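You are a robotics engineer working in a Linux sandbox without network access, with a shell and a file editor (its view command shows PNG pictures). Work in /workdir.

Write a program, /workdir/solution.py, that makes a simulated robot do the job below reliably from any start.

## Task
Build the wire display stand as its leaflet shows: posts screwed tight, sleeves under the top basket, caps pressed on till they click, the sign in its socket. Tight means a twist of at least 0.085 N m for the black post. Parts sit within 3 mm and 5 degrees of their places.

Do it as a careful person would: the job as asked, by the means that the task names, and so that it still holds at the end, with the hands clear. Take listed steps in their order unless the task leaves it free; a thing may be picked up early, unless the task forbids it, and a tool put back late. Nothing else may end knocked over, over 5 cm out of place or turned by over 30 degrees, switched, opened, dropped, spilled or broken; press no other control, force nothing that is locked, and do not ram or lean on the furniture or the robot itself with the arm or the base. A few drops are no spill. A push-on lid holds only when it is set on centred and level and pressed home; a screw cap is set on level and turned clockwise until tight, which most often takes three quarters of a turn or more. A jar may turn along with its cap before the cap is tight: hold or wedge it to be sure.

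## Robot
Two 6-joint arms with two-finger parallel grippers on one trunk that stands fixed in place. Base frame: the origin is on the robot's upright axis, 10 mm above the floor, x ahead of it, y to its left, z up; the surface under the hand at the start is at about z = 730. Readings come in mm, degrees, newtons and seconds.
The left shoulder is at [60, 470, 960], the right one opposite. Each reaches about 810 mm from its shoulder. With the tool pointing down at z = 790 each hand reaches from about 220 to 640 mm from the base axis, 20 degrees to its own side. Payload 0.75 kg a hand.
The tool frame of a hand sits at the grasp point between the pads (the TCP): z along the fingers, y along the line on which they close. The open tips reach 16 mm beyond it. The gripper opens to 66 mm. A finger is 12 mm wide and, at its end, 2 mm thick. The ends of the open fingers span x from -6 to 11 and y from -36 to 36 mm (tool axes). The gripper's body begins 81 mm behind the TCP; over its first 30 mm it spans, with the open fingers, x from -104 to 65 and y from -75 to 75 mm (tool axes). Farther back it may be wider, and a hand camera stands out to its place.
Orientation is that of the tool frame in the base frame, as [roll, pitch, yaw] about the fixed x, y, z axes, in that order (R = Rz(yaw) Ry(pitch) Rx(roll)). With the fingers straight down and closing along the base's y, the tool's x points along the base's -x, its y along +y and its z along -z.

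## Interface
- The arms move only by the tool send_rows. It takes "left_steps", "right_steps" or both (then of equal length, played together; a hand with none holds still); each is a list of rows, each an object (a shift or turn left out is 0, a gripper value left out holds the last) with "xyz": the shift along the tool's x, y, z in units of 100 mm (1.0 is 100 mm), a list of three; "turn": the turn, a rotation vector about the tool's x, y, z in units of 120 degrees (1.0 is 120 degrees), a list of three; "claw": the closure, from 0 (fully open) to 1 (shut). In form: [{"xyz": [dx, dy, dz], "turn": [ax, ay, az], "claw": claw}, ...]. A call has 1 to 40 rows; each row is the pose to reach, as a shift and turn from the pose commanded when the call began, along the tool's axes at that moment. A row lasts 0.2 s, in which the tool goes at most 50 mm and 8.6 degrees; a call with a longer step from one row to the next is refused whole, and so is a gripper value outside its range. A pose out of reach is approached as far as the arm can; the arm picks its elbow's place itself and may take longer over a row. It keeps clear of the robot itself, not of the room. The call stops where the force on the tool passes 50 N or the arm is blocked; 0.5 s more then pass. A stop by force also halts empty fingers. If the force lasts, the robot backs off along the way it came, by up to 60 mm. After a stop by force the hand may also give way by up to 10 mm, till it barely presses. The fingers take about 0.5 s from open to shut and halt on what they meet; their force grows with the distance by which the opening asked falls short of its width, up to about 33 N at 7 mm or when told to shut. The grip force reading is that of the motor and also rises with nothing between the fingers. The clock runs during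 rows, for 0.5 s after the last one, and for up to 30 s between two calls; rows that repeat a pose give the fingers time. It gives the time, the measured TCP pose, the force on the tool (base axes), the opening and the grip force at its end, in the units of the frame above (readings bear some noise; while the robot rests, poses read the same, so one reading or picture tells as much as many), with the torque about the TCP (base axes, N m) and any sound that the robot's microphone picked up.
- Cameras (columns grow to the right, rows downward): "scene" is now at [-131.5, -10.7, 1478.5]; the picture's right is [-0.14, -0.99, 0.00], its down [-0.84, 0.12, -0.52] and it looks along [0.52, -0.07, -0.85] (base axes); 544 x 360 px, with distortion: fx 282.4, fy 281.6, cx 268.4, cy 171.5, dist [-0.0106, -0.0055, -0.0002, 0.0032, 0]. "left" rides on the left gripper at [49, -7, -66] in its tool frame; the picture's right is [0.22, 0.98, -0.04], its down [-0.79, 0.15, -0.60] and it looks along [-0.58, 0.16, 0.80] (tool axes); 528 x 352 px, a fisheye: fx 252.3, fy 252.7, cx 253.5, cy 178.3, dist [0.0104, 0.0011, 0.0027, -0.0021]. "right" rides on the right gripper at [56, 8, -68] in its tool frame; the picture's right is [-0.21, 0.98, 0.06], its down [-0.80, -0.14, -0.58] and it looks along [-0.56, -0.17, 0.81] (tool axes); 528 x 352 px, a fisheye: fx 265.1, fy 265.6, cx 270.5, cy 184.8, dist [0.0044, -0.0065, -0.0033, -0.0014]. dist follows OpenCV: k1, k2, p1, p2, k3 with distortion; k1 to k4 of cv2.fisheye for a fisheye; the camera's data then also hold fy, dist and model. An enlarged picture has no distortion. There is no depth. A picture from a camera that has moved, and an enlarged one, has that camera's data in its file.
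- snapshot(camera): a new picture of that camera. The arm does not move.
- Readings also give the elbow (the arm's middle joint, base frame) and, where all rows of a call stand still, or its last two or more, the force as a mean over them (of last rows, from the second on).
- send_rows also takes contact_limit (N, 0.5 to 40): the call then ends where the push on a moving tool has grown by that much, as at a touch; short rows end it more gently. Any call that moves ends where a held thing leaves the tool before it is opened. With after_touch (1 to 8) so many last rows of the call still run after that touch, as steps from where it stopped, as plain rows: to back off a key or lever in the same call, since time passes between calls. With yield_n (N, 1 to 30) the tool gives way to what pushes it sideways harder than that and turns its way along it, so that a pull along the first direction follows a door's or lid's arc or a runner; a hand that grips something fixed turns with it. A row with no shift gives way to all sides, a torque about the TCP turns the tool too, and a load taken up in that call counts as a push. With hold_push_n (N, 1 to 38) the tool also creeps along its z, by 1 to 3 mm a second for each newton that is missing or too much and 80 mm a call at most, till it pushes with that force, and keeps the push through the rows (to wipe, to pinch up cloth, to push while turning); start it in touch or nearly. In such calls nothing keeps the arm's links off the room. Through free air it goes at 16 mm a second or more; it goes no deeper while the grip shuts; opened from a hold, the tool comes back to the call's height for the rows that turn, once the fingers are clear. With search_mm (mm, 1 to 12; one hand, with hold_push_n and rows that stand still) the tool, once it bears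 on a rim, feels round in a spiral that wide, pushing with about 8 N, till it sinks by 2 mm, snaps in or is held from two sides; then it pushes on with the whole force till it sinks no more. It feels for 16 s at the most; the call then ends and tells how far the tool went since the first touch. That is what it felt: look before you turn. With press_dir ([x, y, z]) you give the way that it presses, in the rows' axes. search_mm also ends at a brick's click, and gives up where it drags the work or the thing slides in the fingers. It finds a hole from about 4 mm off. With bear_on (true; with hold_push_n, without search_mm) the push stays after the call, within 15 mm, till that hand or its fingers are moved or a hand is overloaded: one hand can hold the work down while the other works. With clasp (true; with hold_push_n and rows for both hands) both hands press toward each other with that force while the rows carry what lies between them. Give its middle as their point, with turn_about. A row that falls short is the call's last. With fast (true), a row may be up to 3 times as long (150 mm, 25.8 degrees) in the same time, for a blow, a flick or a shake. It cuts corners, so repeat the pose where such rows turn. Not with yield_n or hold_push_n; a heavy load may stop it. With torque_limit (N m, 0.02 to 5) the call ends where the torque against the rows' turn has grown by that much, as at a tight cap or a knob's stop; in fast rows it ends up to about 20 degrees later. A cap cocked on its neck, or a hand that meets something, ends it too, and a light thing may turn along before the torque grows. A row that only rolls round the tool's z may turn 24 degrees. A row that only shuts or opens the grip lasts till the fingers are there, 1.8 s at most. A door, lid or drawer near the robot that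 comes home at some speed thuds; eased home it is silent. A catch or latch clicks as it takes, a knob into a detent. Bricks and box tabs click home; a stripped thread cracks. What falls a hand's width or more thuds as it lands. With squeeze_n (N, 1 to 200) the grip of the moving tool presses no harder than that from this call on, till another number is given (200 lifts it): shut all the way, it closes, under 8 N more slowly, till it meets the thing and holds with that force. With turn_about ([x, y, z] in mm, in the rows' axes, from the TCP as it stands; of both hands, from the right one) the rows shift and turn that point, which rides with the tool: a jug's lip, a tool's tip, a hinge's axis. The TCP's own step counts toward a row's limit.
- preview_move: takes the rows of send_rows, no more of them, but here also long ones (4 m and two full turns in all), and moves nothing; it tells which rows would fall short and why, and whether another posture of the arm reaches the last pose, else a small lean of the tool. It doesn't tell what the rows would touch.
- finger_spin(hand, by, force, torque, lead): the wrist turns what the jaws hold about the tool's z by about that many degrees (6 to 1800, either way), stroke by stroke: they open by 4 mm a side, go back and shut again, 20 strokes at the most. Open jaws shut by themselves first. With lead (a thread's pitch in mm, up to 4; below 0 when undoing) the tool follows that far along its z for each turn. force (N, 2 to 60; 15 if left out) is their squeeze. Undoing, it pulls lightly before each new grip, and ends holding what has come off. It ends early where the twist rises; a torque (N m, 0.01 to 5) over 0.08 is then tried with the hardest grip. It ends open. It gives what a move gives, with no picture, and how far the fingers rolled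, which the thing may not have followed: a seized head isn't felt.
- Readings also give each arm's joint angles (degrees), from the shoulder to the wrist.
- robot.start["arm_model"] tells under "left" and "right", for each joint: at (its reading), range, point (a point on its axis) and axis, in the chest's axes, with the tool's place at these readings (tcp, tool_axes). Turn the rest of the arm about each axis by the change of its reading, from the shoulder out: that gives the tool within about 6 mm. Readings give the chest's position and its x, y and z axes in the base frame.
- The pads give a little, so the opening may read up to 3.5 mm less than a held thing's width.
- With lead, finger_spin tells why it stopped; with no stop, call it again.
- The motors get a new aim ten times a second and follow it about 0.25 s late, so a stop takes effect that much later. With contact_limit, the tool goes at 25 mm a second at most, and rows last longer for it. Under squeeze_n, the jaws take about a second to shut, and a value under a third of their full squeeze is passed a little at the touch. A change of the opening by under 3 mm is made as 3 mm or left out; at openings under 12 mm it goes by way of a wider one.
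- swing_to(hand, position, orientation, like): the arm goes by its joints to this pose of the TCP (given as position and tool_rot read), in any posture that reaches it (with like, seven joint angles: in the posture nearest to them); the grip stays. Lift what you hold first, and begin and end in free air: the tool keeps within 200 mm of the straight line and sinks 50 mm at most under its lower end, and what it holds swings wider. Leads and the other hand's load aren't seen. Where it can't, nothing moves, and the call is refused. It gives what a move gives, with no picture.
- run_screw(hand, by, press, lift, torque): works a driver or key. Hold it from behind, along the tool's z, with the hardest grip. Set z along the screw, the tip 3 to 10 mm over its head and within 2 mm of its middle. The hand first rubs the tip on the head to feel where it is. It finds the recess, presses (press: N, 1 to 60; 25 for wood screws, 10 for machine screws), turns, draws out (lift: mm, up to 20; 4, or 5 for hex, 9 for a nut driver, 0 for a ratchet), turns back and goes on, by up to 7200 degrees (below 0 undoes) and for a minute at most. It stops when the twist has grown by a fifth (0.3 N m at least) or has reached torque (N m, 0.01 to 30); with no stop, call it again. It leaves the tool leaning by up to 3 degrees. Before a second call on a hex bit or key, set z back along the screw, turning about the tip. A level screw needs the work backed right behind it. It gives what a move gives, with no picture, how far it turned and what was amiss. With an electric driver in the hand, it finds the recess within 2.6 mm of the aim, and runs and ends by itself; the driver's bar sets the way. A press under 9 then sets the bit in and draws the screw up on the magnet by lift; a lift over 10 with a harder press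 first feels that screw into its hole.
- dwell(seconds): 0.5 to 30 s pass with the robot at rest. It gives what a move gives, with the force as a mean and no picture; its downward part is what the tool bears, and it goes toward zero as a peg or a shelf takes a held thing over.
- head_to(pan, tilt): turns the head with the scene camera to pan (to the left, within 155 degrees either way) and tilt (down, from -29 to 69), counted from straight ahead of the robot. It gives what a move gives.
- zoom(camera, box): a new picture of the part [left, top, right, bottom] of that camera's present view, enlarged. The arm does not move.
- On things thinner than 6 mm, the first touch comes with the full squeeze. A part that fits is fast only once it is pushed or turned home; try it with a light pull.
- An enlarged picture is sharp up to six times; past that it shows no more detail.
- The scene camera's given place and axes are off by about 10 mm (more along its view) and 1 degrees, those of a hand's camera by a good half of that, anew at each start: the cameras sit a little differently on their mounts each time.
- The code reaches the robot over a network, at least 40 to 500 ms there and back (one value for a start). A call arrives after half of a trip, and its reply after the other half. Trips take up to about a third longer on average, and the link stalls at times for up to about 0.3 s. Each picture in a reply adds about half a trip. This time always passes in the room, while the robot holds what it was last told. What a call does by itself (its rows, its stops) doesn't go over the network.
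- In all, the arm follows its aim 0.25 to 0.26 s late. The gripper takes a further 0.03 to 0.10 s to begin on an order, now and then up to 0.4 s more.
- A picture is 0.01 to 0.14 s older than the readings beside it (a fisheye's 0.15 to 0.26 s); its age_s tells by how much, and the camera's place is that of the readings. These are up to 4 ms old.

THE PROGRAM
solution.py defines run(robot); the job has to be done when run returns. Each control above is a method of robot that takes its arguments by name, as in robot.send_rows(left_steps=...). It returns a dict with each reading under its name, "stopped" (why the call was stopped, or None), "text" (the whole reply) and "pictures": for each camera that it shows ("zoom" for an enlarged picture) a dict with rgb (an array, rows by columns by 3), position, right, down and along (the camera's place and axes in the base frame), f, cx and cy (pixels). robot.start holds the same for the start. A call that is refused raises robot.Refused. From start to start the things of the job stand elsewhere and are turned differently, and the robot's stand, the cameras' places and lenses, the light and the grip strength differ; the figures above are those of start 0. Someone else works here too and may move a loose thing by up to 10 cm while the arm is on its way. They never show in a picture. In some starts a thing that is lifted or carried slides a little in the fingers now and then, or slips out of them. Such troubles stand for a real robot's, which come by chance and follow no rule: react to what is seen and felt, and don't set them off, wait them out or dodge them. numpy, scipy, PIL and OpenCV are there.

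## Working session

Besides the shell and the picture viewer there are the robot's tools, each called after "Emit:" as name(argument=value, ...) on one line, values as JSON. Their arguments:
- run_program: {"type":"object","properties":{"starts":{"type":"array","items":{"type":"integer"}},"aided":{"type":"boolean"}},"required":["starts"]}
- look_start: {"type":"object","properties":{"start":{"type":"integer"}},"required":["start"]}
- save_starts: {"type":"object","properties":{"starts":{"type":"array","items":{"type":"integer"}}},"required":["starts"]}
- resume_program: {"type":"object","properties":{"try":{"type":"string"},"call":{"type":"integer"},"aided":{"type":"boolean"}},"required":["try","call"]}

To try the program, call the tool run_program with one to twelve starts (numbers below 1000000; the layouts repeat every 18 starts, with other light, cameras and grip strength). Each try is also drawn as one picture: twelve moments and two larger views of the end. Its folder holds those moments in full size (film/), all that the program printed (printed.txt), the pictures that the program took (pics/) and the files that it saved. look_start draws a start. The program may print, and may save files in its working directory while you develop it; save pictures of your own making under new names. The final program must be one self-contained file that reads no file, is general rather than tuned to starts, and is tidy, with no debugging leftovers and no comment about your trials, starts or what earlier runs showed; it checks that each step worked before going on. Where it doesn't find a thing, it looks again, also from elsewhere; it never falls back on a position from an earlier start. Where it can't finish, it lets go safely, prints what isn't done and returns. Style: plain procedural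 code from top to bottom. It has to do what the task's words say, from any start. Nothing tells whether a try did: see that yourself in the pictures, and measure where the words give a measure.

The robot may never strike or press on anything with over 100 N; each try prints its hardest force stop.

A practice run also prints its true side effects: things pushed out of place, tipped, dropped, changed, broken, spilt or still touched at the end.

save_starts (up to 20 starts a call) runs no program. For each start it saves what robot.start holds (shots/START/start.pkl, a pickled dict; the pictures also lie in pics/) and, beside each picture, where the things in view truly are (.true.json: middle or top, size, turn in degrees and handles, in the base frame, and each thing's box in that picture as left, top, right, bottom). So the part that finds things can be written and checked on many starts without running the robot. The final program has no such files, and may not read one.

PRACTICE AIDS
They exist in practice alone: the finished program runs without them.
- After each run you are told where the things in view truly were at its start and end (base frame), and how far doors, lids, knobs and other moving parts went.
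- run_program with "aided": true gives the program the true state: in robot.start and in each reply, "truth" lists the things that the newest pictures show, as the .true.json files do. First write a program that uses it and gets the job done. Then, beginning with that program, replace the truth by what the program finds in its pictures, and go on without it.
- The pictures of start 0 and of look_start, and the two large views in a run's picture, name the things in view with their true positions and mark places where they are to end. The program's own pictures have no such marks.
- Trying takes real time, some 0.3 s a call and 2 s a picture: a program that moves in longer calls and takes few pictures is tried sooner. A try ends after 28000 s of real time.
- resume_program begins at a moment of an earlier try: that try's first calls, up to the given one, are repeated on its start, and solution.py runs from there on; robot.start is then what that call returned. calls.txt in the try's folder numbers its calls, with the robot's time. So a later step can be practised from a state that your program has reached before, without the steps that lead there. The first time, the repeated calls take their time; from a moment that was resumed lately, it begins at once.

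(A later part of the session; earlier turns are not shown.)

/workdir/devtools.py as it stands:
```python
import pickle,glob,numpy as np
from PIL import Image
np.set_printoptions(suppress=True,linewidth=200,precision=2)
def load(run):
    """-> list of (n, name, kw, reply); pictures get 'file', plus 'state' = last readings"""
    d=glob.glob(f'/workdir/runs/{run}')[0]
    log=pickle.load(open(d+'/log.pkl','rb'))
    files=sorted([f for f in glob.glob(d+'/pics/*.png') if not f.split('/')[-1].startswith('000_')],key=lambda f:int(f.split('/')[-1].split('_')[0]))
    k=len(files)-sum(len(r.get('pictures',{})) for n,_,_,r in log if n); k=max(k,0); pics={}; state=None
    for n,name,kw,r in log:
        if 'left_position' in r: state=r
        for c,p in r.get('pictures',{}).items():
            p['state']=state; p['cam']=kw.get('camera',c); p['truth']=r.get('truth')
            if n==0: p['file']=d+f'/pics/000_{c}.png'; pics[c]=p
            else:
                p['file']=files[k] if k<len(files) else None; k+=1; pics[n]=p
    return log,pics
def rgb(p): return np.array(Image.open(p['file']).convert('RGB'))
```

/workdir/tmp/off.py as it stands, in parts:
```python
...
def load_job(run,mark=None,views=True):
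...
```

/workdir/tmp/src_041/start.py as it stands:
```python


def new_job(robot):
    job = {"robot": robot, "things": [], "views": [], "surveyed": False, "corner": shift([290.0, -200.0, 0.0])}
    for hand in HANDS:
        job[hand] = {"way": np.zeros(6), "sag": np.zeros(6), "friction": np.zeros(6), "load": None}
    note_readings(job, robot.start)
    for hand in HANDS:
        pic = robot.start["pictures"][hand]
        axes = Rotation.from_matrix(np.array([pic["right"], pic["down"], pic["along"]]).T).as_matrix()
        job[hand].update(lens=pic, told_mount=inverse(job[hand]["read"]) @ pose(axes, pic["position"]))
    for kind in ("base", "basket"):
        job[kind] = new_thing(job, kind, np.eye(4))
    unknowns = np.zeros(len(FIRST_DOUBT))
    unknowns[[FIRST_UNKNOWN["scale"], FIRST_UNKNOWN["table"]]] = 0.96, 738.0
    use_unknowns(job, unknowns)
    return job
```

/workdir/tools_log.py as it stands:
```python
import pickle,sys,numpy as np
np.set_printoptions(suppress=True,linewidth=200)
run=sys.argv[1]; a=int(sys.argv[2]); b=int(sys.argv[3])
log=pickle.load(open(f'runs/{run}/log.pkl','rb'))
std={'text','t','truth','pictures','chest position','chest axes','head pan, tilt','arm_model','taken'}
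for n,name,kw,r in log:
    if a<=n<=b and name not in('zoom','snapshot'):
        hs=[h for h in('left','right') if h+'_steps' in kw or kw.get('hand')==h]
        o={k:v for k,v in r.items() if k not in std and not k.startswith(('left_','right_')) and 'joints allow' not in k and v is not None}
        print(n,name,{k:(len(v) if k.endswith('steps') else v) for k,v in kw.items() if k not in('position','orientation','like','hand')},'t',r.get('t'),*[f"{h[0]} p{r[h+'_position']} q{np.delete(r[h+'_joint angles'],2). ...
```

```bash
cd /workdir && cat src/start.py && grep -v '  fit' runs/046_start127/notes.txt | cut -c1-220 | grep -v probe | head -150
```

```text
# ---------------------------------------------------------------- the whole job

ATTEMPTS = 6
STEPS = [("find how the arms and cameras stand", calibrate, ()), ("find the parts", survey, ()),
         ("check the parts", check_parts, ()), ("choose the work place", make_room, ()), ("lay the basket aside", park_basket, ()),
         ("free the parts behind the sign", uncover_parts, ()), ("bring the base to the work place", slide_base, ()),
         ("lay out the small parts", lay_out_parts, ())]
STEPS += [("fit %s %d" % (kind, count + 1) if kind in ROUND else "fit the " + kind, fit_part, (kind, corner))
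          for kind in ("post", "sleeve", "basket", "cap", "sign") for count, corner in enumerate(CORNER_ORDER[:WANTED.get(kind, 1)])]


def new_job(robot):
    """All that is known of the arms and the things. A thing is lost, loose, held, parked, placed, seated or fitted."""
    kinds = ["base", "basket"] + [kind for kind, count in WANTED.items() for _ in range(count)]
    things = [{"kind": kind, "pose": np.eye(4), "state": "lost" if kind in WANTED else "loose", "doubt": doubt_of(0.3, 1.0)}
              for kind in kinds]
    job = {"robot": robot, "things": things, "base": things[0], "basket": things[1], "at hand": things[0], "fixtures": [],
           "views": [], "surveyed": False, "begun": False, "corner": shift([290.0, -200.0, 0.0]),
           "attempt": 0, "chance": np.random.default_rng(4), "unsure": []}
    for hand in HANDS:
        job[hand] = {"way": np.zeros(6), "sag": np.zeros(6), "friction": np.zeros(6), "load": None, "asked": FULL_OPENING}
    note_readings(job, robot.start)
    for hand in HANDS:
        pic = robot.start["pictures"][hand]
        axes = Rotation.from_matrix(np.array([pic["right"], pic["down"], pic["along"]]).T).as_matrix()
        job[hand].update(lens=pic, told_mount=inverse(job[hand]["read"]) @ pose(axes, pic["position"]), aim=job[hand]["q"])
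    unknowns = np.zeros(len(FIRST_DOUBT))
    unknowns[[FIRST_UNKNOWN["scale"], FIRST_UNKNOWN["table"]]] = 0.96, 738.0
    use_unknowns(job, unknowns)
    return job


def succeeds(job, action, *details):
    """Do something, and say what went wrong if it cannot be done."""
    try:
        action(job, *details)
        return True
    except (Trouble, job["robot"].Refused, ValueError) as trouble:
        print("Setback: %s." % trouble)
        trace(job)  #dev
        return False


def carry_out(job, steps):
    """Take the steps in turn, each again after a setback. Returns those that are left undone."""
    for number, (text, step, details) in enumerate(steps):
        for attempt in range(ATTEMPTS):
            job["attempt"] = attempt
            if (not attempt or succeeds(job, recover)) and succeeds(job, step, *details):
                mark(job, NAMES[[one[0] for one in STEPS].index(text)])  #dev
                break
        else:
            succeeds(job, draw_back)
            succeeds(job, empty_hands)
            return steps[number:]
    return []


def run(robot):
    job = new_job(robot)
    undone = carry_out(job, STEPS)
    for _ in range(3):
        if succeeds(job, draw_back):
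            break
    for doubt in job["unsure"]:
        print("Not sure: %s." % doubt)
    print("Not done: %s." % "; ".join(text for text, _, _ in undone) if undone else "The stand is built.")
5 shelves [(0.65, 397), (0.78, 609)]
47 cal left 10 19 [0.12 0.3  0.11 0.31 0.19 0.31] [ 0.07  0.15  0.11 -5.9  -1.08 -0.15]
95 cal right 10 16 [0.11 0.12 0.04 0.15 0.13 0.2 ] [-0.65  0.03 -0.11  2.09 -0.8  -1.82]
95 MARK cal
135 found sign [0.82, 0.16, 0.14, 0.1] [0.9 0.  0.  0. ]
135 found post [0.74, 0.67, 0.66, 0.64] [0.5  0.6  0.64 0.64]
135 found sleeve [0.81, 0.66, 0.66, 0.64, 0.24] [0.52 0.49 0.69 0.73 0.  ]
135 found cap [0.96, 0.93, 0.91, 0.85, 0.27, 0.23] [0.86 0.81 0.74 0.72 0.17 0.17]
135 socket [0.86 0.08]
135 MARK survey
147 identify sleeve [0.85 0.45 0.16 0.16 0.2  0.11 0.17 0.2  0.26 0.21 0.2  0.17 0.16 0.17] [ 623.59 -169.02  734.86] 0.16
154 identify sleeve [0.91 0.39 0.2  0.05 0.15 0.2  0.19 0.17 0.13 0.05 0.13 0.2  0.2  0.21] [ 704.41 -140.44  734.86] 0.17
165 identify sleeve [ 0.33  0.02  0.04  0.05 -0.   -0.   -0.    0.05  0.06  0.06 -0.   -0.   -0.   -0.  ] [ 417.15 -239.93  738.79] 0.90
218 found sign [0.87, 0.27, 0.2, 0.2] [0.92 0.92 0.   0.   0.  ]
218 found post [0.76, 0.75, 0.74, 0.55, 0.5, 0.55, 0.46, 0.34, 0.32, 0.27] [0.65 0.64 0.39 0.52 0.59 0.51 0.38 0.63 0.36 0.39 0.14 0.35 0.15 0.38]
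218 found sleeve [0.88, 0.73, 0.72, 0.6] [0.72 0.74 0.71 0.51 0.51 0.62 0.7 ]
218 found cap [0.97, 0.96, 0.94, 0.93, 0.28, 0.24, 0.23, 0.23] [0.82 0.79 0.8  0.75 0.85 0.79 0.74 0.8  0.12 0.2  0.22 0.18]
218 fixture moved (array([ 60. , 235.5]), 120) [34.46  1.26  0.    0.    0.   -9.46]
228 identify sleeve [0.96 0.46 0.15 0.14 0.15 0.08 0.17 0.15 0.13 0.11 0.19 0.15 0.09 0.14] [ 413.81 -240.34  734.66] 1.28
228 MARK check
228 MARK place
240 close in basket [-0.45  0.32 -0.07]
241 grip left basket 3.60 [0.48 0.   0.17]
257 MARK park
257 MARK uncover
257 move sleeve [360.52 -40.51 736.43]
265 close in sleeve [ 0.67  0.19 -0.71]
266 grip left sleeve 19.20 [-0.12  0.    0.72]
281 walk right 7.11 2 [-122.19   -0.23    0.      0.      0.    -39.73] 24.03
296 close in base [-0.21  0.26  1.04]
297 grip right base 15.20 [-0.48  0.   -0.93]
301 dragged right 15.20
311 shelf base 0.71 [ 1.27  5.66 -0.14 -0.27  0.15  2.66]
316 shelf basket 0.67 [-3.17  0.6   1.03 -0.   -0.32 -5.26]
317 slid [-13.55   5.93   0.59  -0.02  -0.05  -0.82] 155.34 [ 3.12 -0.61 -1.05 -0.01  0.33  5.24]
317 walk left 4.16 2 [-51.31  14.37   0.    -0.    -0.    25.77] 6.06
328 close in base [-0.4   0.53 -0.58]
329 grip left base 15.20 [ 0.54 -0.    0.53]
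333 dragged left 15.20
339 shelf base 0.71 [-1.43 -0.39 -0.89 -0.07  0.46  0.25]
344 shelf basket 0.57 [-1.95 -0.02 -0.17 -0.1   0.18  2.7 ]
345 slid [-6.4  -5.42 -0.16  0.03 -0.06 -1.41] 58.85 [ 1.93 -0.01  0.15  0.14 -0.19 -2.71]
345 walk left 1.77 1 [-42.84 -27.23   0.     0.     0.     4.58] 6.07
358 close in base [-0.36  0.16  1.14]
359 grip left base 15.20 [ 0.16 -0.   -1.16]
363 dragged left 15.20
369 shelf base 0.65 [-3.43  2.81 -0.67 -0.04  0.25 -2.01]
375 shelf basket 0.57 [1.33 1.48 0.36 0.17 0.05 0.21]
376 slid [ -4.27 -10.35   0.14  -0.05   0.     0.97] 10.97 [-1.34 -1.49 -0.35 -0.12 -0.08 -0.21]
376 walk left 1.35 1 [-6.32 -6.53  0.   -0.   -0.    0.37] 0.04
384 close in base [ 0.88  0.76 -0.56]
385 grip left base 14.80 [-0.27  0.    0.56]
389 dragged left 15.20
395 shelf base 0.63 [ 0.64 -1.93  0.09 -0.26  0.18 -0.75]
401 shelf basket 0.60 [ 0.39  0.38 -0.28 -0.04 -0.05 -0.13]
402 slid [-5.56 -3.83 -0.19  0.   -0.02 -0.4 ] 8.76 [-0.4  -0.31  0.25  0.12  0.02  0.12]
402 walk left 1.19 1 [-4.96 -6.02  0.    0.   -0.   -0.83] 0.06
414 close in base [-1.2   0.51 -1.62]
415 grip left base 15.20 [ 0.99 -0.    1.61]
419 dragged left 15.20
426 shelf base 0.66 [-0.56  0.21  0.49 -0.28  0.1   0.06]
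432 shelf basket 0.57 [-0.04 -0.28 -0.11  0.17 -0.04  0.14]
433 slid [-5.03 -6.52  0.03  0.04  0.01 -0.73] 9.05 [ 0.01  0.25  0.06 -0.15  0.06 -0.14]
433 walk left 1.17 1 [-6.   -6.14  0.    0.    0.   -0.35] 0.09
441 close in base [ 0.44  1.09 -0.98]
442 grip left base 15.20 [0.8  0.   0.97]
446 dragged left 15.20
453 shelf base 0.66 [ 0.27 -0.93  0.73 -0.44 -0.15 -0.32]
459 shelf basket 0.57 [-0.54  0.32 -0.09  0.06  0.04 -0.06]
460 slid [-5.79 -5.54 -0.07  0.01  0.   -0.31] 8.39 [ 0.5  -0.28  0.1  -0.11 -0.04  0.06]
460 walk left 1.13 1 [-5.68 -5.56  0.    0.    0.   -0.32] 0.10
468 close in base [-0.71  0.21 -0.69]
469 grip left base 15.20 [ 0.5  -0.    0.69]
473 dragged left 15.20
480 shelf base 0.66 [ 0.24  0.07 -1.12 -0.37 -0.11 -0.33]
486 shelf basket 0.56 [-0.48 -0.11  0.19 -0.07 -0.01 -0.08]
487 slid [-5.65 -5.62 -0.02  0.   -0.   -0.41] 8.55 [ 0.51  0.07 -0.17  0.11 -0.01  0.08]
487 walk left 1.21 1 [-4.84 -5.93  0.    0.    0.   -0.81] 0.10
498 close in base [-0.36 -0.35 -0.25]
499 grip left base 15.20 [-0.15 -0.    0.25]
503 dragged left 15.20
510 shelf base 0.66 [-0.48 -0.18  0.39 -0.4   0.21 -0.33]
516 shelf basket 0.56 [ 0.08 -0.07  0.2   0.04  0.01  0.04]
517 slid [-5.18 -5.37  0.1  -0.01  0.   -0.34] 7.57 [-0.06  0.02 -0.22 -0.01  0.   -0.05]
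517 walk left 1.00 1 [-5.19 -5.37  0.   -0.    0.    0.35] 0.08
525 close in base [ 0.19 -0.46  0.6 ]
526 grip left base 15.20 [-0.42 -0.   -0.6 ]
530 dragged left 15.20
537 shelf base 0.63 [ 0.53 -1.55 -0.2  -0.49 -0.05 -0.67]
543 shelf basket 0.58 [ 0.21  0.31 -0.47 -0.03 -0.03 -0.05]
544 slid [-5.38 -3.75 -0.12 -0.04 -0.   -0.14] 7.44 [-0.17 -0.3   0.46  0.07  0.03  0.05]
544 walk right 0.94 1 [-5.2  -3.96  0.   -0.    0.   -0.26] 0.04
561 close in base [ 0.48 -1.48 -0.85]
562 grip right base 14.80 [ 1.54 -0.    0.84]
565 dragged right 15.20
574 shelf base 0.69 [ 1.26  0.03  0.76  0.18 -0.06 -0.67]
579 shelf basket 0.57 [ 0.11  0.22  0.31  0.14 -0.12 -0.1 ]
580 slid [-1.08  0.76  0.05  0.04  0.   -0.03] 1.49 [-0.08 -0.26 -0.33 -0.15  0.09  0.06]
580 TROUBLE slide_base <run_path>.Trouble: the base does not come to its work place
586 shelf base 0.64 [ 0.24 -0.24 -0.19 -0.16 -0.12 -0.08]
591 shelf basket 0.55 [-0.06 -0.08 -0.75 -0.01  0.    0.04]
592 MARK base
592 lay out sleeve 1 inf inf
592 lay out cap 2 9.25 4.41
604 close in cap [-0.29  0.17  0.34]
605 grip right cap 19.60 [ 0.25  0.   -0.41]
617 lay out cap 1 inf 6.47
625 close in cap [-0.07 -0.03 -0.98]
626 grip right cap 20.40 [-0.34  0.    0.92]
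638 MARK layout
638 fetch post 0 left 1.49 28.00
649 close in post [ 0.27 -1.06  1.2 ]
650 grip left post 14.00 [-0.71 -0.   -0.99]
651 MARK has-post0
684 seen [ 0.32  0.23 -5.49] [ 0.13  0.14 -0.29]
689 placed post [0.09 3.1  0.04]
689 MARK on-post0
708 stroke 0 [ 0.3  -0.07  1.24] True 131.82 [-0.02] [ 1.89 -0.19  1.23]
715 stroke 1 [ 0.16 -0.77 -0.09] True 131.54 [0.05] [0.01 0.25 0.89]
723 stroke 2 [ 0.38 -0.49 -1.29] True 131.78 [0.01] [ 1.97  0.11 -0.19]
732 stroke 3 [-0.   -0.43 -1.29] True 131.54 [0.02] [ 1.12 -0.59 -0.46]
739 stop stopped in row 10 (right hand): the torque grew by the amount asked; the commanded pose is now the measured one
742 stroke 4 [ 0.8  -0.12  0.43] False -71.90 [-0.14  0.09  0.25  0.28] [ 0.75 -0.59  0.68]
747 screwed [ 0.62 -0.12  0.05]
747 MARK post0
747 fetch post 3 left 0.25 8.00
761 close in post [ 0.55 -0.81  0.36]
762 grip left post 14.00 [-0.59 -0.   -0.29]
763 MARK has-post3
781 seen [ 0.01  0.15 -5.37] [ 0.12  0.1  -0.15]
786 placed post [0.17 3.17 0.19]
786 MARK on-post3
805 stroke 0 [0.79 0.6  0.4 ] True 132.29 [0.03] [-0.5   2.04  2.22]
815 stroke 1 [-0.28  0.3  -1.34] True 132.10 [-0.03] [ 0.36 -0.3  -0.51]
823 stroke 2 [0.28 0.33 0.89] True 131.69 [0.02] [-0.2   0.62  1.81]
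830 stroke 3 [-0.53 -0.22  0.55] True 131.02 [0.09] [ 0.44 -0.63  1.27]
839 stop stopped in row 3 (right hand): the torque grew by the amount asked; the commanded pose is now the measured one
843 stroke 4 [ 0.06  0.11 -0.69] False -126.48 [-0.12  0.08  0.12  0.26  0.24] [-0.33 -0.42 -0.68]
848 screwed [0.19 0.62 0.09]
848 MARK post3
848 fetch post 1 left 0.16 8.00
860 close in post [-0.45  0.26 -1.15]
861 grip left post 14.00 [0.68 0.   1.07]
862 MARK has-post1
886 seen [-0.28  0.2  -5.78] [-0.02  0.18 -0.58]
891 placed post [0.24 3.08 0.14]
891 MARK on-post1
911 stroke 0 [-0.21 -0.72 -1.48] True -131.87 [0.] [ 1.14 -0.04 -0.28]
919 stroke 1 [ 0.76  0.6  -0.54] True -131.67 [-0.01] [ 0.65 -1.07  1.17]
926 stroke 2 [-0.06  0.39  1.42] True -131.88 [0.03] [-0.56 -0.77  2.36]
```

```bash
cd /workdir && cat tmp/off.py tmp/ov.py tmp/tr2.py
```

```text
import os; os.environ['OMP_NUM_THREADS']='1'
import sys,pickle,zlib,glob,time,json
sys.path.insert(0,'/workdir')
import devtools, lib
from lib import *
from PIL import Image
np.set_printoptions(suppress=True,linewidth=200,precision=2,legacy='1.25')
lib.note=lambda job,*a: print(*['%.2f'%w if isinstance(w,(float,np.floating)) else w for w in a]) if job.get('verbose',1) else None
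def load_job(run,mark=None,views=True):
    d=glob.glob(f'/workdir/runs/{run}')[0]
    ex=pickle.load(open(d+'/extra.pkl','rb'))
    n,blob=ex['marks'][mark or list(ex['marks'])[-1]]
    job=pickle.loads(zlib.decompress(blob)); job['views']=[]; job['n']=n
    for h in HANDS: job[h]['lens']['rgb']=np.zeros(job[h]['lens']['shape'],np.uint8)
    log,files=devtools.load(run)
    job['log']=log; job['ex']=ex
    def pic(k):
        p=dict(ex['pics'][k]); p.setdefault('other arm',np.zeros((0,4))); p['rgb']=devtools.rgb(files[k]); return locate_camera(job,p)
    job['pic']=pic
    if views: job['views']=[pic(k) for k,p in ex['pics'].items() if p.get('model')=='fisheye' and k<=n]
    return job
def truths(job,upto=None):
    out=[]
    for n,name,kw,r in job['log']:
        if upto and n>upto: break
        for t in r.get('truth') or []:
            if 'centre' in t and not any(o['name']==t['name'] and np.allclose(o['centre'],t['centre'],atol=3) for o in out): out.append(t)
    return out
def save(ims,cols=3,name='/workdir/tmp/s.png',w=None):
    ims=[np.dstack([i]*3) if i.ndim==2 else i for i in ims]
    ims=[np.clip(i*255,0,255).astype(np.uint8) if i.dtype!=np.uint8 else i for i in ims]
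    if w: ims=[cv2.resize(i,(w,int(i.shape[0]*w/i.shape[1])),interpolation=cv2.INTER_AREA) for i in ims]
    h=max(i.shape[0] for i in ims); w=max(i.shape[1] for i in ims)
    W=np.zeros((h*((len(ims)+cols-1)//cols),w*cols,3),np.uint8)
    for j,i in enumerate(ims): W[j//cols*h:,j%cols*w:][:i.shape[0],:i.shape[1]]=i
    Image.fromarray(W).save(name)
def overlay(p,last=None):
    im=p['rgb'].copy()
    for px,good,sw in p.get('dbg',[])[-(last or 99):]:
        for q,g in zip(px,good): cv2.circle(im,(int(q[0]*8),int(q[1]*8)),8,(0,255,0) if g else (255,0,255),-1,shift=3)
    cv2.putText(im,'%d %s'%(p['n'],p['hand'][0]),(4,20),0,0.7,(255,255,0),2)
    return im
NAMES={'base':'stand base','basket':'top basket','sign':'price sign','post':'black post','sleeve':'tapered sleeve','cap':'post cap'}
def check(job,T):
    o={}
    for t in job['things']:
        c=np.array([u['centre'][:2] for u in T if u['name']==NAMES[t['kind']]]); d=t['pose'][:2,3]-c; o.setdefault(t['kind'],[]).append(d[np.argmin(length(d))])
    return ' '.join('%s%s'%(k,np.round(length(np.array(v))).astype(int)) for k,v in o.items())
def draw_plan(job,k=0.55,extra=()):
    W,H=int(1200*k),int(540*k); im=np.full((H,W,3),255,np.uint8)
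    px=lambda p:(int((660-p[1])*k),int((790-p[0])*k))
    for sy in (470,-470): cv2.circle(im,px((60,sy)),int(568*k),(0,200,0),1)
    cv2.polylines(im,[np.array([px(apply(job['corner'],p)) for p in ([600,0,0],[0,0,0],[0,1200,0])])],False,(0,0,255),1)
    def dp(p,col):
        cx,cy,c,s,hx,hy,r,b,t=p
        if hx==0: cv2.circle(im,px((cx,cy)),int(r*k),col,-1)
        else: cv2.polylines(im,[np.array([px((cx+c*hx*a-s*hy*b,cy+s*hx*a+c*hy*b)) for a,b in ((1,1),(1,-1),(-1,-1),(-1,1))])],True,col,1)
    for p in [q for f in job['fixtures'] for q in fixture_prisms(f)]: dp(p,(220,140,0))
    for t in job['things']:
        for p in thing_prisms(job,t['kind'],t['pose']): dp(p,{'cap':(255,0,0),'sleeve':(150,150,150),'sign':(255,0,0),'basket':(200,0,200)}.get(t['kind'],(0,0,0)))
    for kind,fr,col in extra:
        for p in thing_prisms(job,kind,fr): dp(p,col)
    cv2.rectangle(im,(0,0),(W-1,H-1),(0,0,0),1)
    return im

def state_at(job,n):
    """arms' readings as at call n"""
    for k,name,kw,r in job['log']:
        if n-12<=k<=n and 'left_position' in r: note_readings(job,r)
def truth_at(job,n,w):
    return [ts for k,_,_,r in job['log'] if k<=n for ts in [[t for t in r.get('truth') or [] if w in t['name']]] if ts][-1]
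lib.mark=lambda *a:None
"""ov.py cols w RUN:id,id ... -> overlays"""
from off import *
ims=[]
for a in sys.argv[3:]:
    run,ids=a.split(':'); run=os.path.basename(glob.glob('/workdir/runs/%s*'%run)[0]) if '_' not in run else run
    ex=pickle.load(open('/workdir/runs/%s/extra.pkl'%run,'rb')); log,files=devtools.load(run)
    ids=[k for k in ex['pics'] if int(ids.split('-')[0])<=k<=int(ids.split('-')[1])] if '-' in ids else ids.split(',')
    for k in ids:
        raw=str(k).endswith('r'); k=int(str(k).rstrip('r'))
        p=dict(ex['pics'][k],rgb=devtools.rgb(files[k]))
        if raw: p['dbg']=[]
        ims.append(overlay(p))
save(ims,int(sys.argv[1]),w=int(sys.argv[2]))
"""tr2.py RUN a thr name... : jumps in the true places of single things, with the mark before"""
import sys,pickle,numpy as np
d='/workdir/runs/%s/'%sys.argv[1]; log=pickle.load(open(d+'log.pkl','rb')); a,thr=int(sys.argv[2]),float(sys.argv[3]); last={}
marks=[(int(l.split()[0]),l.split()[2]) for l in open(d+'notes.txt') if ' MARK ' in l]
if a<0: a=dict((m,n) for n,m in marks).get('base',0)
for n,name,kw,r in log:
    for t in r.get('truth') or []:
        if 'centre' in t and any(w in t['name'] for w in sys.argv[4:]):
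            v=np.array([*t['centre'],t.get('yaw',0)*2,t.get('tilt',0)]); k=t['name']
            if k in last and n>=a and np.linalg.norm(v-last[k][1])>thr: print(last[k][0],n,[m for j,m in [(0,'')]+marks if j<n][-1],k[-6:],((v-last[k][1])*[1,1,1,.5,1]).astype(int).tolist(),v[:2].astype(int))
            last[k]=(n,v)
```

```bash
cd /workdir && grep -v '  fit' runs/046_start127/notes.txt | cut -c1-200 | grep -v stroke | sed -n '/MARK post2/,$p' | head -120
```

```text
1039 MARK post2
1039 fetch sleeve 0 right 4.14 24.02
1044 refused it found no way there; nothing moved
1046 refused it found no way there; nothing moved
1055 TROUBLE fit_part > fetch > take > take_hold > close_in <run_path>.Trouble: the sleeve is not where it was
1066 shelf base 0.54 [ 0.54 -0.35 -0.22 -0.2  -0.25  0.02]
1071 shelf basket 0.56 [ 0.7  -0.34  0.36 -0.01 -0.03 -0.11]
1082 identify sleeve [0.83 0.44 0.15 0.17 0.36 0.21 0.19 0.1  0.16 0.16 0.17 0.11 0.15 0.07] [ 624.22 -168.97  733.97] 0.90
1082 fetch sleeve 0 right 3.88 24.02
1092 close in sleeve [ 0.01 -0.15 -0.64]
1093 grip right sleeve 20.00 [ 0.39 -0.    0.52]
1094 MARK has-sleeve0
1115 probe sleeve 0 [0.07 0.26 2.85] [ 0.3  -0.12 -7.36] [-6.2 -6.2 -1.1]
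1118 seen [ 0.42 -0.16 -7.5 ] [-0.77  1.36 -0.68]
1119 down [-0.36 -0.6  33.49] [7.7 8.4 0. ]
1124 placed sleeve [0.24 0.31 0.05]
1124 MARK on-sleeve0
1124 MARK sleeve0
1124 fetch sleeve 3 right 3.94 20.16
1136 close in sleeve [-0.28  0.21  0.74]
1137 grip right sleeve 20.00 [ 0.27  0.   -0.69]
1138 MARK has-sleeve3
1159 probe sleeve 0 [ 0.35 -0.54  2.86] [-0.83  0.5  -6.33] [-4.5 -7.4 -0.4]
1162 seen [-0.6   0.22 -6.66] [-0.19  0.1  -0.27]
1163 down [-0.8  -0.06 35.  ] [ 5.2 12.9  1.8]
1168 placed sleeve [0.13 4.38 2.82]
1168 MARK on-sleeve3
1174 second look sleeve False [0.13 4.38 2.82]
1174 TROUBLE fit_part <run_path>.Trouble: the sleeve has not come onto its seat
1184 shelf base 0.63 [ 0.12  0.16  1.06 -0.25 -0.07 -0.06]
1189 shelf basket 0.55 [-0.23 -0.16 -0.21  0.06 -0.01 -0.12]
1200 identify sleeve [0.76 0.3  0.2  0.28 0.26 0.23 0.25 0.34 0.3  0.34 0.29 0.32 0.29 0.25] [340.27 -19.54 886.24] 0.22
1200 fetch sleeve 3 right 8.06 44.07
1210 close in sleeve [-0.19 -0.23  0.16]
1211 grip right sleeve 20.00 [ 0.08 -0.   -0.3 ]
1212 MARK has-sleeve3
1234 probe sleeve 0 [ 0.08 -0.11  3.8 ] [-0.3  -0.05 -7.71] [-9.9 -9.  -1.3]
1237 seen [-0.35  0.09 -7.79] [-0.4   0.66 -0.37]
1238 down [-0.78  0.92 34.46] [10.7 10.1 -0.3]
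1243 placed sleeve [ 9.51 17.15  3.12]
1243 MARK on-sleeve3
1252 second look sleeve True [ 1.62 21.74  1.32]
1252 TROUBLE fit_part <run_path>.Trouble: the sleeve has not come onto its seat
1260 shelf base 0.57 [-0.17 -0.33  0.39 -0.2  -0.08 -0.03]
1265 shelf basket 0.58 [ 0.21 -0.01 -0.38  0.13 -0.14 -0.17]
1276 identify sleeve [0.9  0.53 0.33 0.22 0.3  0.33 0.22 0.29 0.25 0.32 0.33 0.31 0.3  0.29] [340.5  -20.   911.83] 0.07
1276 fetch sleeve 3 right 2.76 12.50
1285 close in sleeve [ 0.74 -0.56 -0.61]
1286 grip right sleeve 19.60 [ 0.01 -0.    0.62]
1287 MARK has-sleeve3
1302 probe sleeve 0 [-0.17 -0.06  2.93] [ 0.54  0.35 -7.64] [-3.  -7.1 -1.3]
1305 seen [ 0.48  0.21 -7.67] [-1.12  0.69 -0.24]
1306 down [ 0.33  0.2  33.98] [ 7.1 11.6  0.8]
1311 placed sleeve [ 0.29 -0.55  0.32]
1311 MARK on-sleeve3
1311 MARK sleeve3
1311 fetch sleeve 1 left 2.11 11.91
1321 TROUBLE fit_part > fetch > take > take_hold > close_in <run_path>.Trouble: the sleeve is not where it was
1328 shelf base 0.64 [ 0.63  0.11  0.25 -0.14  0.19  0.03]
1333 shelf basket 0.55 [-0.11 -0.23 -0.24  0.26  0.07  0.03]
1343 identify sleeve [0.42 0.38 0.24 0.28 0.32 0.3  0.24 0.27 0.29 0.2  0.26 0.28 0.25 0.25] [339.43 -18.87 886.45] 0.49
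1397 found sign [0.81, 0.19, 0.19, 0.13] [0.93 0.93 0.   0.   0.  ]
1397 found sleeve [0.61, 0.28] [0.72 0.66 0.  ]
1397 found cap [0.96, 0.96, 0.96, 0.95, 0.25, 0.25] [0.85 0.78 0.74 0.91 0.75 0.85 0.78 0.92 0.16 0.31]
1397 fixture moved (array([ 60. , 235.5]), 120) [-34.46  -1.26   0.     0.     0.     9.46]
1397 found sign [0.81, 0.19, 0.19, 0.13] [0.93 0.93 0.   0.   0.  ]
1397 found sleeve [0.61, 0.28] [0.72 0.66 0.  ]
1397 found cap [0.96, 0.96, 0.96, 0.95, 0.25, 0.25] [0.91 0.85 0.78 0.74 0.75 0.85 0.78 0.92 0.16 0.31]
1460 found sign [0.84] [0.94 0.9 ]
1460 found sleeve [0.67] [0.72 0.58]
1460 found cap [0.98, 0.98, 0.97, 0.97, 0.22] [0.98 0.86 0.75 0.76 0.76 0.71 0.98 0.87 0.25]
1460 fixture moved (array([ 31.78, 117.16]), 33.0) [-7.95 -4.65  0.    0.    0.    0.  ]
1460 found sign [0.84] [0.94 0.9 ]
1460 found sleeve [0.67] [0.72 0.58]
1460 found cap [0.98, 0.98, 0.97, 0.97, 0.22] [0.98 0.86 0.75 0.76 0.76 0.71 0.98 0.87 0.25]
1513 found sign [0.77, 0.1] [0.94 0.89 0.  ]
1513 found sleeve [0.64, 0.32] [0.72 0.71 0.25]
1513 found cap [0.99, 0.98, 0.97, 0.97, 0.23] [0.98 0.86 0.68 0.76 0.74 0.68 0.97 0.86 0.23]
1520 identify sleeve [ 0.18  0.14  0.2   0.11 -0.    0.12  0.04  0.21  0.16  0.21  0.23  0.11  0.1   0.18] [415.69 631.88 747.9 ] 86.35
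1520 found sign [0.77, 0.1] [0.94 0.89 0.  ]
1520 found sleeve [0.64, 0.32] [0.72 0.71 0.25]
1520 found cap [0.99, 0.98, 0.97, 0.97, 0.23] [0.98 0.86 0.76 0.68 0.74 0.68 0.97 0.86 0.23]
1520 TROUBLE recover > search_table <run_path>.Trouble: the sleeve is nowhere to be seen
1526 shelf base 0.60 [-0.15  0.04 -0.02  0.01  0.03  0.04]
1531 shelf basket 0.57 [ 0.55  0.18  0.36 -0.04 -0.07 -0.09]
1555 refused it found no way there; nothing moved
1586 found sign [0.83, 0.2, 0.14] [0.89 0.89 0.09 0.  ]
1586 found sleeve [0.59, 0.49, 0.34, 0.34, 0.32, 0.25] [0.81 0.78 0.   0.   0.   0.   0.  ]
1586 found cap [0.95, 0.92, 0.91, 0.84, 0.31, 0.29, 0.28, 0.24] [0.84 0.86 0.87 0.22 0.85 0.82 0.85 0.22 0.37 0.36 0.32 0.37]
1586 found sign [0.83, 0.2, 0.14] [0.89 0.89 0.09 0.  ]
1586 found sleeve [0.59, 0.49, 0.34, 0.34, 0.32, 0.25] [0.81 0.78 0.   0.   0.   0.   0.  ]
1586 found cap [0.95, 0.92, 0.91, 0.84, 0.31, 0.29, 0.28, 0.24] [0.87 0.86 0.84 0.22 0.85 0.82 0.85 0.22 0.37 0.36 0.32 0.37]
1646 found sign [0.7, 0.17, 0.16, 0.14] [0.9  0.91 0.05 0.   0.  ]
1646 found sleeve [0.58] [0.84 0.85]
1646 found cap [0.97, 0.96, 0.95, 0.92, 0.31, 0.29, 0.28, 0.24] [0.92 0.86 0.9  0.74 0.92 0.77 0.9  0.86 0.36 0.33 0.27 0.25]
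1646 fixture moved (array([ 60. , 235.5]), 120) [34.7   2.72  0.    0.    0.   -9.46]
1646 found sign [0.7, 0.17, 0.16, 0.14] [0.9  0.91 0.05 0.   0.  ]
1646 found sleeve [0.58] [0.84 0.85]
1646 found cap [0.97, 0.96, 0.95, 0.92, 0.31, 0.29, 0.28, 0.24] [0.92 0.9  0.86 0.74 0.92 0.77 0.9  0.86 0.36 0.33 0.27 0.25]
1699 found sign [0.63, 0.16, 0.11] [0.9  0.88 0.   0.  ]
1699 found sleeve [0.65] [0.84 0.83]
1699 found cap [0.94, 0.93, 0.93, 0.9, 0.29, 0.28, 0.25, 0.25] [0.9  0.9  0.86 0.78 0.91 0.78 0.9  0.86 0.26 0.35 0.33 0.35]
1699 fixture moved (array([ 60. , 235.5]), 120) [-33.2   -2.72   0.     0.     0.     9.46]
1699 found sign [0.63, 0.16, 0.11] [0.9  0.88 0.   0.  ]
1699 found sleeve [0.65] [0.84 0.83]
1699 found cap [0.94, 0.93, 0.93, 0.9, 0.29, 0.28, 0.25, 0.25] [0.9  0.9  0.86 0.78 0.91 0.78 0.9  0.86 0.26 0.35 0.33 0.35]
1699 TROUBLE recover > search_table <run_path>.Trouble: the sleeve is nowhere to be seen
1705 shelf base 0.60 [ 0.47  0.04  0.01 -0.08  0.01 -0.01]
1710 shelf basket 0.58 [-0.49  0.15 -0.54  0.05 -0.13 -0.03]
1766 found sign [0.76, 0.23, 0.2] [0.85 0.86 0.   0.  ]
1766 found sleeve [0.63, 0.26, 0.23] [0.79 0.82 0.25 0.07]
1766 found cap [0.94, 0.93, 0.9, 0.87, 0.33, 0.32, 0.3, 0.28] [0.52 0.78 0.83 0.17 0.83 0.8  0.49 0.18 0.33 0.39 0.4  0.28]
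1776 identify sleeve [0.02 0.11 0.19 0.07 0.17 0.13 0.12 0.18 0.27 0.23 0.18 0.19 0.15 0.14] [754.71 -62.91 756.56] 85.59
1789 identify cap [0.22 0.23 0.19 0.25 0.17 0.28 0.23 0.22 0.28 0.34 0.32 0.3  0.28 0.19] [402.9  526.87 744.17] 70.11
1789 found sign [0.76, 0.23, 0.2] [0.85 0.86 0.   0.  ]
1789 found sleeve [0.63, 0.26, 0.23] [0.79 0.82 0.25 0.07]
1789 found cap [0.94, 0.93, 0.9, 0.87, 0.33, 0.32, 0.3, 0.28] [0.83 0.78 0.52 0.83 0.8  0.49 0.18 0.33 0.39 0.4  0.28]
1798 identify cap [0.29 0.19 0.25 0.2  0.19 0.3  0.25 0.27 0.33 0.37 0.26 0.26 0.27 0.15] [438.72 536.4  741.48] 83.09
1857 found sign [0.66, 0.21, 0.12, 0.12] [0.88 0.9  0.   0.   0.09]
1857 found sleeve [0.66] [0.78 0.78]
```

```bash
cd /workdir && cat src/motion.py && python tools_log.py 046_start127 414 420
```

```text
# ---------------------------------------------------------------- reading and moving the arms

WEIGHT = {"base": 0.0, "basket": 0.38, "post": 0.03, "sleeve": 0.0, "cap": 0.0, "sign": 0.0}
SHOULDER_STRENGTH = 11.3        # N m of gravity against which a shoulder still rises


def gravity_torques(hand, q, kg=0.0, centre=ORIGIN):
    """What each joint bears of the arm's weight and of a load, whose centre is given in the tool's frame."""
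    tool, points, axes = chain(hand, q)
    shoulder, elbow, wrist = (points[..., k, :] for k in (1, 2, 3))
    masses = ((0.8, 0.35 * shoulder + 0.65 * elbow, 2), (0.75, (elbow + wrist) / 2, 3),
              (0.8, apply(tool, [-15.0, 0.0, -115.0]), 6), (kg, (tool @ shift(centre))[..., :3, 3], 6))
    return sum(-9.81e-3 * kg * np.cross(axes, place[..., None, :] - points)[..., 2] * (np.arange(6) < joints)
               for kg, place, joints in masses)


def burden(job, hand, q):
    load = job[hand]["load"]
    if load:
        return gravity_torques(hand, q, WEIGHT[load["kind"]], load["held"][:3, 3])
    return gravity_torques(hand, q, -job[hand].get("push", 0.0) / 9.81)


def note_readings(job, reply):
    """Keep both arms' readings; the pose reading sharpens the coarser joint readings."""
    for hand in HANDS:
        arm = job[hand]
        read = pose(Rotation.from_euler("xyz", reply[hand + "_tool_rot"], degrees=True).as_matrix(),
                    reply[hand + "_position"])
        q = np.delete(np.array(reply[hand + "_joint angles"], float), 2)
        tool, slopes = jacobian(hand, q)
        weight = np.array([1, 1, 1, 2, 2, 2.0])
        q += np.linalg.lstsq(np.vstack([slopes * weight[:, None], 2 * np.eye(6)]),
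                             np.append(pose_gap(read, tool) * weight, np.zeros(6)), rcond=None)[0]
        arm["way"] = np.clip(arm["way"] + (q - arm.get("q", q)) / 0.25, -1, 1)
        arm.update(q=q, read=read, width=reply[hand + "_width"], gravity=burden(job, hand, q),
                   force=np.array(reply[hand + "_wrist_force"]), torque=np.array(reply[hand + "_ft_torque"]))
    job.update(still=False, heard=job.get("heard", "") + str(reply.get("heard") or ""))
    return reply


def rest(job):
    """Let the arms come to rest, so that readings and pictures agree."""
    if not job["still"]:
        note_readings(job, job["robot"].dwell(seconds=0.5))
        job["still"] = True


def joint_errors(errors, gravity, way):
    """By how much the joints truly differ from their readings: offset, give under load, and play."""
    return errors[:6] + errors[6:12] * gravity + errors[12:18] * way


def true_joints(job, hand):
    arm = job[hand]
    return arm["q"] + joint_errors(arm["errors"], arm["gravity"], arm["way"])


def true_tool(job, hand):
    return forward(hand, true_joints(job, hand))


def command_for(job, hand, q, way):
    """The command that leaves the soft joints truly at q when they arrive going this way (0: staying)."""
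    arm, gravity = job[hand], burden(job, hand, q)
    sag = np.array([0, 0.155, 0.125, 0.75, 0.42, 0]) * gravity + arm["sag"]
    friction = np.array([0.11, 0.34 + 0.068 * abs(gravity[1]), 0.3 + 0.055 * abs(gravity[2]), 0.12, 0.22, 0.22]) + arm["friction"]
    friction[2] -= np.interp(q[2], (25, 35, 55), (0.45, 0.2, 0.0))      # a stretched elbow is shaken loose by the aim's jitter
    return q - joint_errors(arm["errors"], gravity, np.where(way, way, arm["way"])) - sag + way * friction


def swing_to_command(job, hand, command):
    goal = forward(hand, command)
    reply = note_readings(job, job["robot"].swing_to(
        hand=hand, position=goal[:3, 3].tolist(), like=np.insert(command, 2, 0.0).tolist(),
        orientation=Rotation.from_matrix(goal[:3, :3]).as_euler("xyz", degrees=True).tolist()))
    job[hand]["aim"] = command_for(job, hand, true_joints(job, hand), np.zeros(6)) if reply["stopped"] else command
    return reply


def play(job, hand, commands, opening=None, **options):
    """Send joint commands as rows. Tells whether all of them were played."""
    arm = job[hand]
    filled, last = [], arm["aim"]
    for q in commands:
        gap = pose_gap(forward(hand, q), forward(hand, last))
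        turn_limit = 23.0 if np.array_equal(q[:5], arm["aim"][:5]) and np.array_equal(q[:5], last[:5]) else 7.5
        count = int(max(1, np.ceil(length(gap[:3]) / 42), np.ceil(length(gap[3:]) / turn_limit),
                        np.ceil(np.abs(q - last).max() / 23)))
        filled += list(np.linspace(last, q, count + 1)[1:])
        last = q
    for first in range(0, len(filled), 40):
        batch = np.array(filled[first:first + 40])
        rows = [{"xyz": (step[:3, 3] / 100).tolist(), "turn": (vector_of(step[:3, :3]) / 120).tolist()}
                for step in inverse(forward(hand, arm["aim"])) @ forward(hand, batch)]
        if opening is not None:
            rows[0]["claw"] = float(np.clip(1 - opening / FULL_OPENING, 0, 1))
        reply = note_readings(job, job["robot"].send_rows(**{hand + "_steps": rows}, **options))
        arm["aim"] = batch[-1]
        if reply["stopped"]:
            note(job, "stop", reply["stopped"])  #dev
            arm["aim"] = command_for(job, hand, true_joints(job, hand), np.zeros(6))
            return False
    return True


def follow(job, hand, path, learn=True, **options):
    """Lead the true joints along a path, allowing for sag and friction, and learn from where they end."""
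    arm = job[hand]
    last, commands = true_joints(job, hand), []
    for q in path:
        way = np.sign(q - last) * (np.abs(q - last) > 0.02)
        commands.append(command_for(job, hand, q, way))
        last = q
    done = play(job, hand, commands, **options)
    if done and learn and abs(arm["force"][2]) < 12:
        miss = np.clip(true_joints(job, hand) - last, -0.8, 0.8) * [1, 1, 1, abs(last[4]) > 25, 1, 0]
        arm["sag"] = np.clip(arm["sag"] + 0.35 * miss, -1.5, 1.5)
        arm["friction"] = np.clip(arm["friction"] - 0.15 * miss * way, -0.1, 0.3)
    return done


def straight_joints(hand, q, goal, step, point=ORIGIN):
    """Joint angles along the straight way from q to the goal pose."""
    first = forward(hand, q)
    gap = pose_gap(goal, first)
    path = [q]
    for share in np.linspace(0, 1, int(max(length(gap[:3]) / step, length(gap[3:]) / 4.0)) + 2)[1:]:
        between = pose(rot_of(gap[3:] * share) @ first[:3, :3], first[:3, 3] + gap[:3] * share)
        path.append(solve_near(hand, between, path[-1], point))
    return path[1:]


def glide(job, hand, goal, step=10.0, point=ORIGIN, **options):
    """Move the true tool along a straight line, step mm a row."""
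    return follow(job, hand, straight_joints(hand, true_joints(job, hand), goal, step, point), **options)


def nudge(job, hand, wanted, point=ORIGIN, lever=0.0, learn=True, rows=1):
    """Shift and turn the tool a little, by as few joints as will do it, since each joint that moves adds its error.

    The shift is that of the given point of the tool; a degree of turn counts as lever millimetres.
    """
    q = true_joints(job, hand)
    weight = np.append([1.0, 1.0, 0.3], lever * np.array([0.3, 0.3, 1.0]))
    slopes = jacobian(hand, q, point)[1] * weight[:, None]
    choices = []
    for used in grid(*[(0, 1)] * 6):
        step = np.linalg.lstsq(np.vstack([slopes * used, 0.4 * np.eye(6)]), np.append(wanted * weight, np.zeros(6)), rcond=None)[0]
        cost = length(slopes @ step - wanted * weight) ** 2 + used @ [0.12, 0.1, 0.2, 0.6, 0.2, 0.1] + 0.4 * step @ step
        choices.append((cost, step))
    return follow(job, hand, np.linspace(q, q + min(choices, key=lambda choice: choice[0])[1], rows + 1)[1:], learn)


def settle(job, hand, goal, point=ORIGIN, within=0.8, height=1.5, tries=8, lever=0.0):
    """Creep till a point of the tool stands where the goal pose puts it. Returns what is still missing."""
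    for attempt in range(tries + 1):
        gap = pose_gap(goal, true_tool(job, hand), point)
        miss = max(np.hypot(length(gap[:2]), lever * gap[5]) / within, (abs(gap[2]) + lever * length(gap[3:5]) / 2) / height)
        aligned = length(gap[3:]) < 1.2 or attempt > 1
        if attempt == tries or job[hand]["force"][2] > 15 or (miss < max(1, attempt / 2.5) and aligned):
            return gap[:3]
        if aligned and length(gap[:3]) < 6:
            nudge(job, hand, gap, point, lever)
        else:
            glide(job, hand, goal, 6.0, point)


def swing(job, hand, q, halvings=3):
    """Go by the joints to the true angles q."""
    start = true_joints(job, hand)
    job[hand]["sag"] *= 0.5
    try:
        reply = swing_to_command(job, hand, command_for(job, hand, q, np.sign(np.round(q - start))))
    except job["robot"].Refused as refusal:
        if not halvings:
            raise Trouble("the %s arm cannot swing: %s" % (hand, refusal))
        swing(job, hand, (start + q) / 2, halvings - 1)
        swing(job, hand, q, halvings - 1)
        return
    if reply["stopped"]:
        raise Trouble("the %s arm was stopped on its way: %s" % (hand, reply["stopped"]))


def travel(job, hand, goal):
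    """Bring an arm to true joint angles by a clear way; slowly with the basket, or while the shoulder rises under strain."""
    load = job[hand]["load"]
    for q in route(job, hand, goal):
        start = true_joints(job, hand)
        path = np.linspace(start, q, 3 + int(np.abs((q - start) / [2, 2, 2, 5, 4, 6]).max()))[1:]
        slow = (burden(job, hand, path)[:, 1] > 8.5) & (q[1] < start[1] - 5) | bool(load and load["kind"] == "basket")
        if slow.any() and not follow(job, hand, path[:np.flatnonzero(slow)[-1] + 1]):
            raise Trouble("the %s arm was stopped on its way" % hand)
        swing(job, hand, q)
    rest(job)


def set_grip(job, hand, opening):
    """Open or shut the fingers, with the joints held midway in their friction so that the hand stays where it is."""
    job[hand]["asked"] = opening
    play(job, hand, [command_for(job, hand, true_joints(job, hand), np.zeros(6))], opening, squeeze_n=200)
    return job[hand]["width"]
414 send_rows {'left_steps': 1} t 610.0 l p[527.0,149.9,800.2] q[32.4,54.9,51.5,5.9,74.1,-29.9] F[0.4,0.5,2.5] M[0.17,0.15,-0.01] w32.0 g0.1 {}
415 send_rows {'left_steps': 1, 'squeeze_n': 200} t 611.0 l p[526.7,149.2,799.9] q[32.4,54.9,51.5,6.1,74.1,-30.0] F[-1.1,0.5,-0.3] M[0.05,-0.24,0.0] w15.2 g32.9 {}
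416 send_rows {'left_steps': 12} t 614.1 l p[525.9,149.7,799.8] q[32.6,55.8,49.8,5.6,76.0,-29.6] F[-13.0,10.2,1.4] M[-0.19,-0.25,0.06] w15.2 g32.6 {}
417 send_rows {'left_steps': 2} t 615.2 l p[525.9,149.7,799.8] q[32.6,55.8,49.8,5.6,76.0,-29.6] F[5.2,-0.8,-2.6] M[0.02,0.13,0.04] w15.2 g32.9 {}
418 send_rows {'left_steps': 2} t 616.3 l p[526.8,148.7,799.9] q[32.6,55.8,49.9,5.7,75.6,-29.9] F[11.8,-2.7,0.1] M[0.2,0.32,-0.03] w15.2 g33.1 {}
419 send_rows {'left_steps': 2} t 617.4 l p[526.8,148.7,800.0] q[32.6,55.7,50.1,5.7,75.4,-29.9] F[15.8,-5.4,-4.9] M[0.18,0.33,-0.08] w15.2 g33.0 {}
420 send_rows {'left_steps': 1, 'squeeze_n': 200} t 618.9 l p[520.9,141.3,797.8] q[33.5,55.7,50.4,5.8,75.0,-29.9] F[12.3,-7.9,-2.0] M[0.09,0.2,-0.02] w32.0 g0.2 {}
```

```bash
cd /workdir/tmp && cat > a1.py <<'E'
from off import *
job=load_job(sys.argv[1],None,False)
a,b=int(sys.argv[2]),int(sys.argv[3])
last=None
for n,name,kw,r in job['log']:
    if a<=n<=b and r.get('truth'):
        s=' | '.join('%s t%.0f'%(np.round(t['centre'],1).tolist(),t.get('tilt',0)) for t in r['truth'] if sys.argv[4] in t['name'] and 'centre' in t)
        if s!=last: print(n,name,s)
        last=s
E
python a1.py 046_start127 1160 1200 sleeve; python ov.py 3 520 046_start127:1160-1200
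```

```text
1160 dwell [338.0, -21.0, 943.0] t0 | [702.0, -142.0, 747.0] t0 | [447.0, -60.0, 899.0] t0 | [403.0, 380.0, 747.0] t0
1163 send_rows [338.0, -21.0, 934.0] t0 | [702.0, -142.0, 747.0] t0 | [447.0, -60.0, 899.0] t0 | [403.0, 380.0, 747.0] t0
1164 send_rows [337.0, -21.0, 899.0] t0 | [702.0, -142.0, 747.0] t0 | [447.0, -60.0, 899.0] t0 | [403.0, 380.0, 747.0] t0
```

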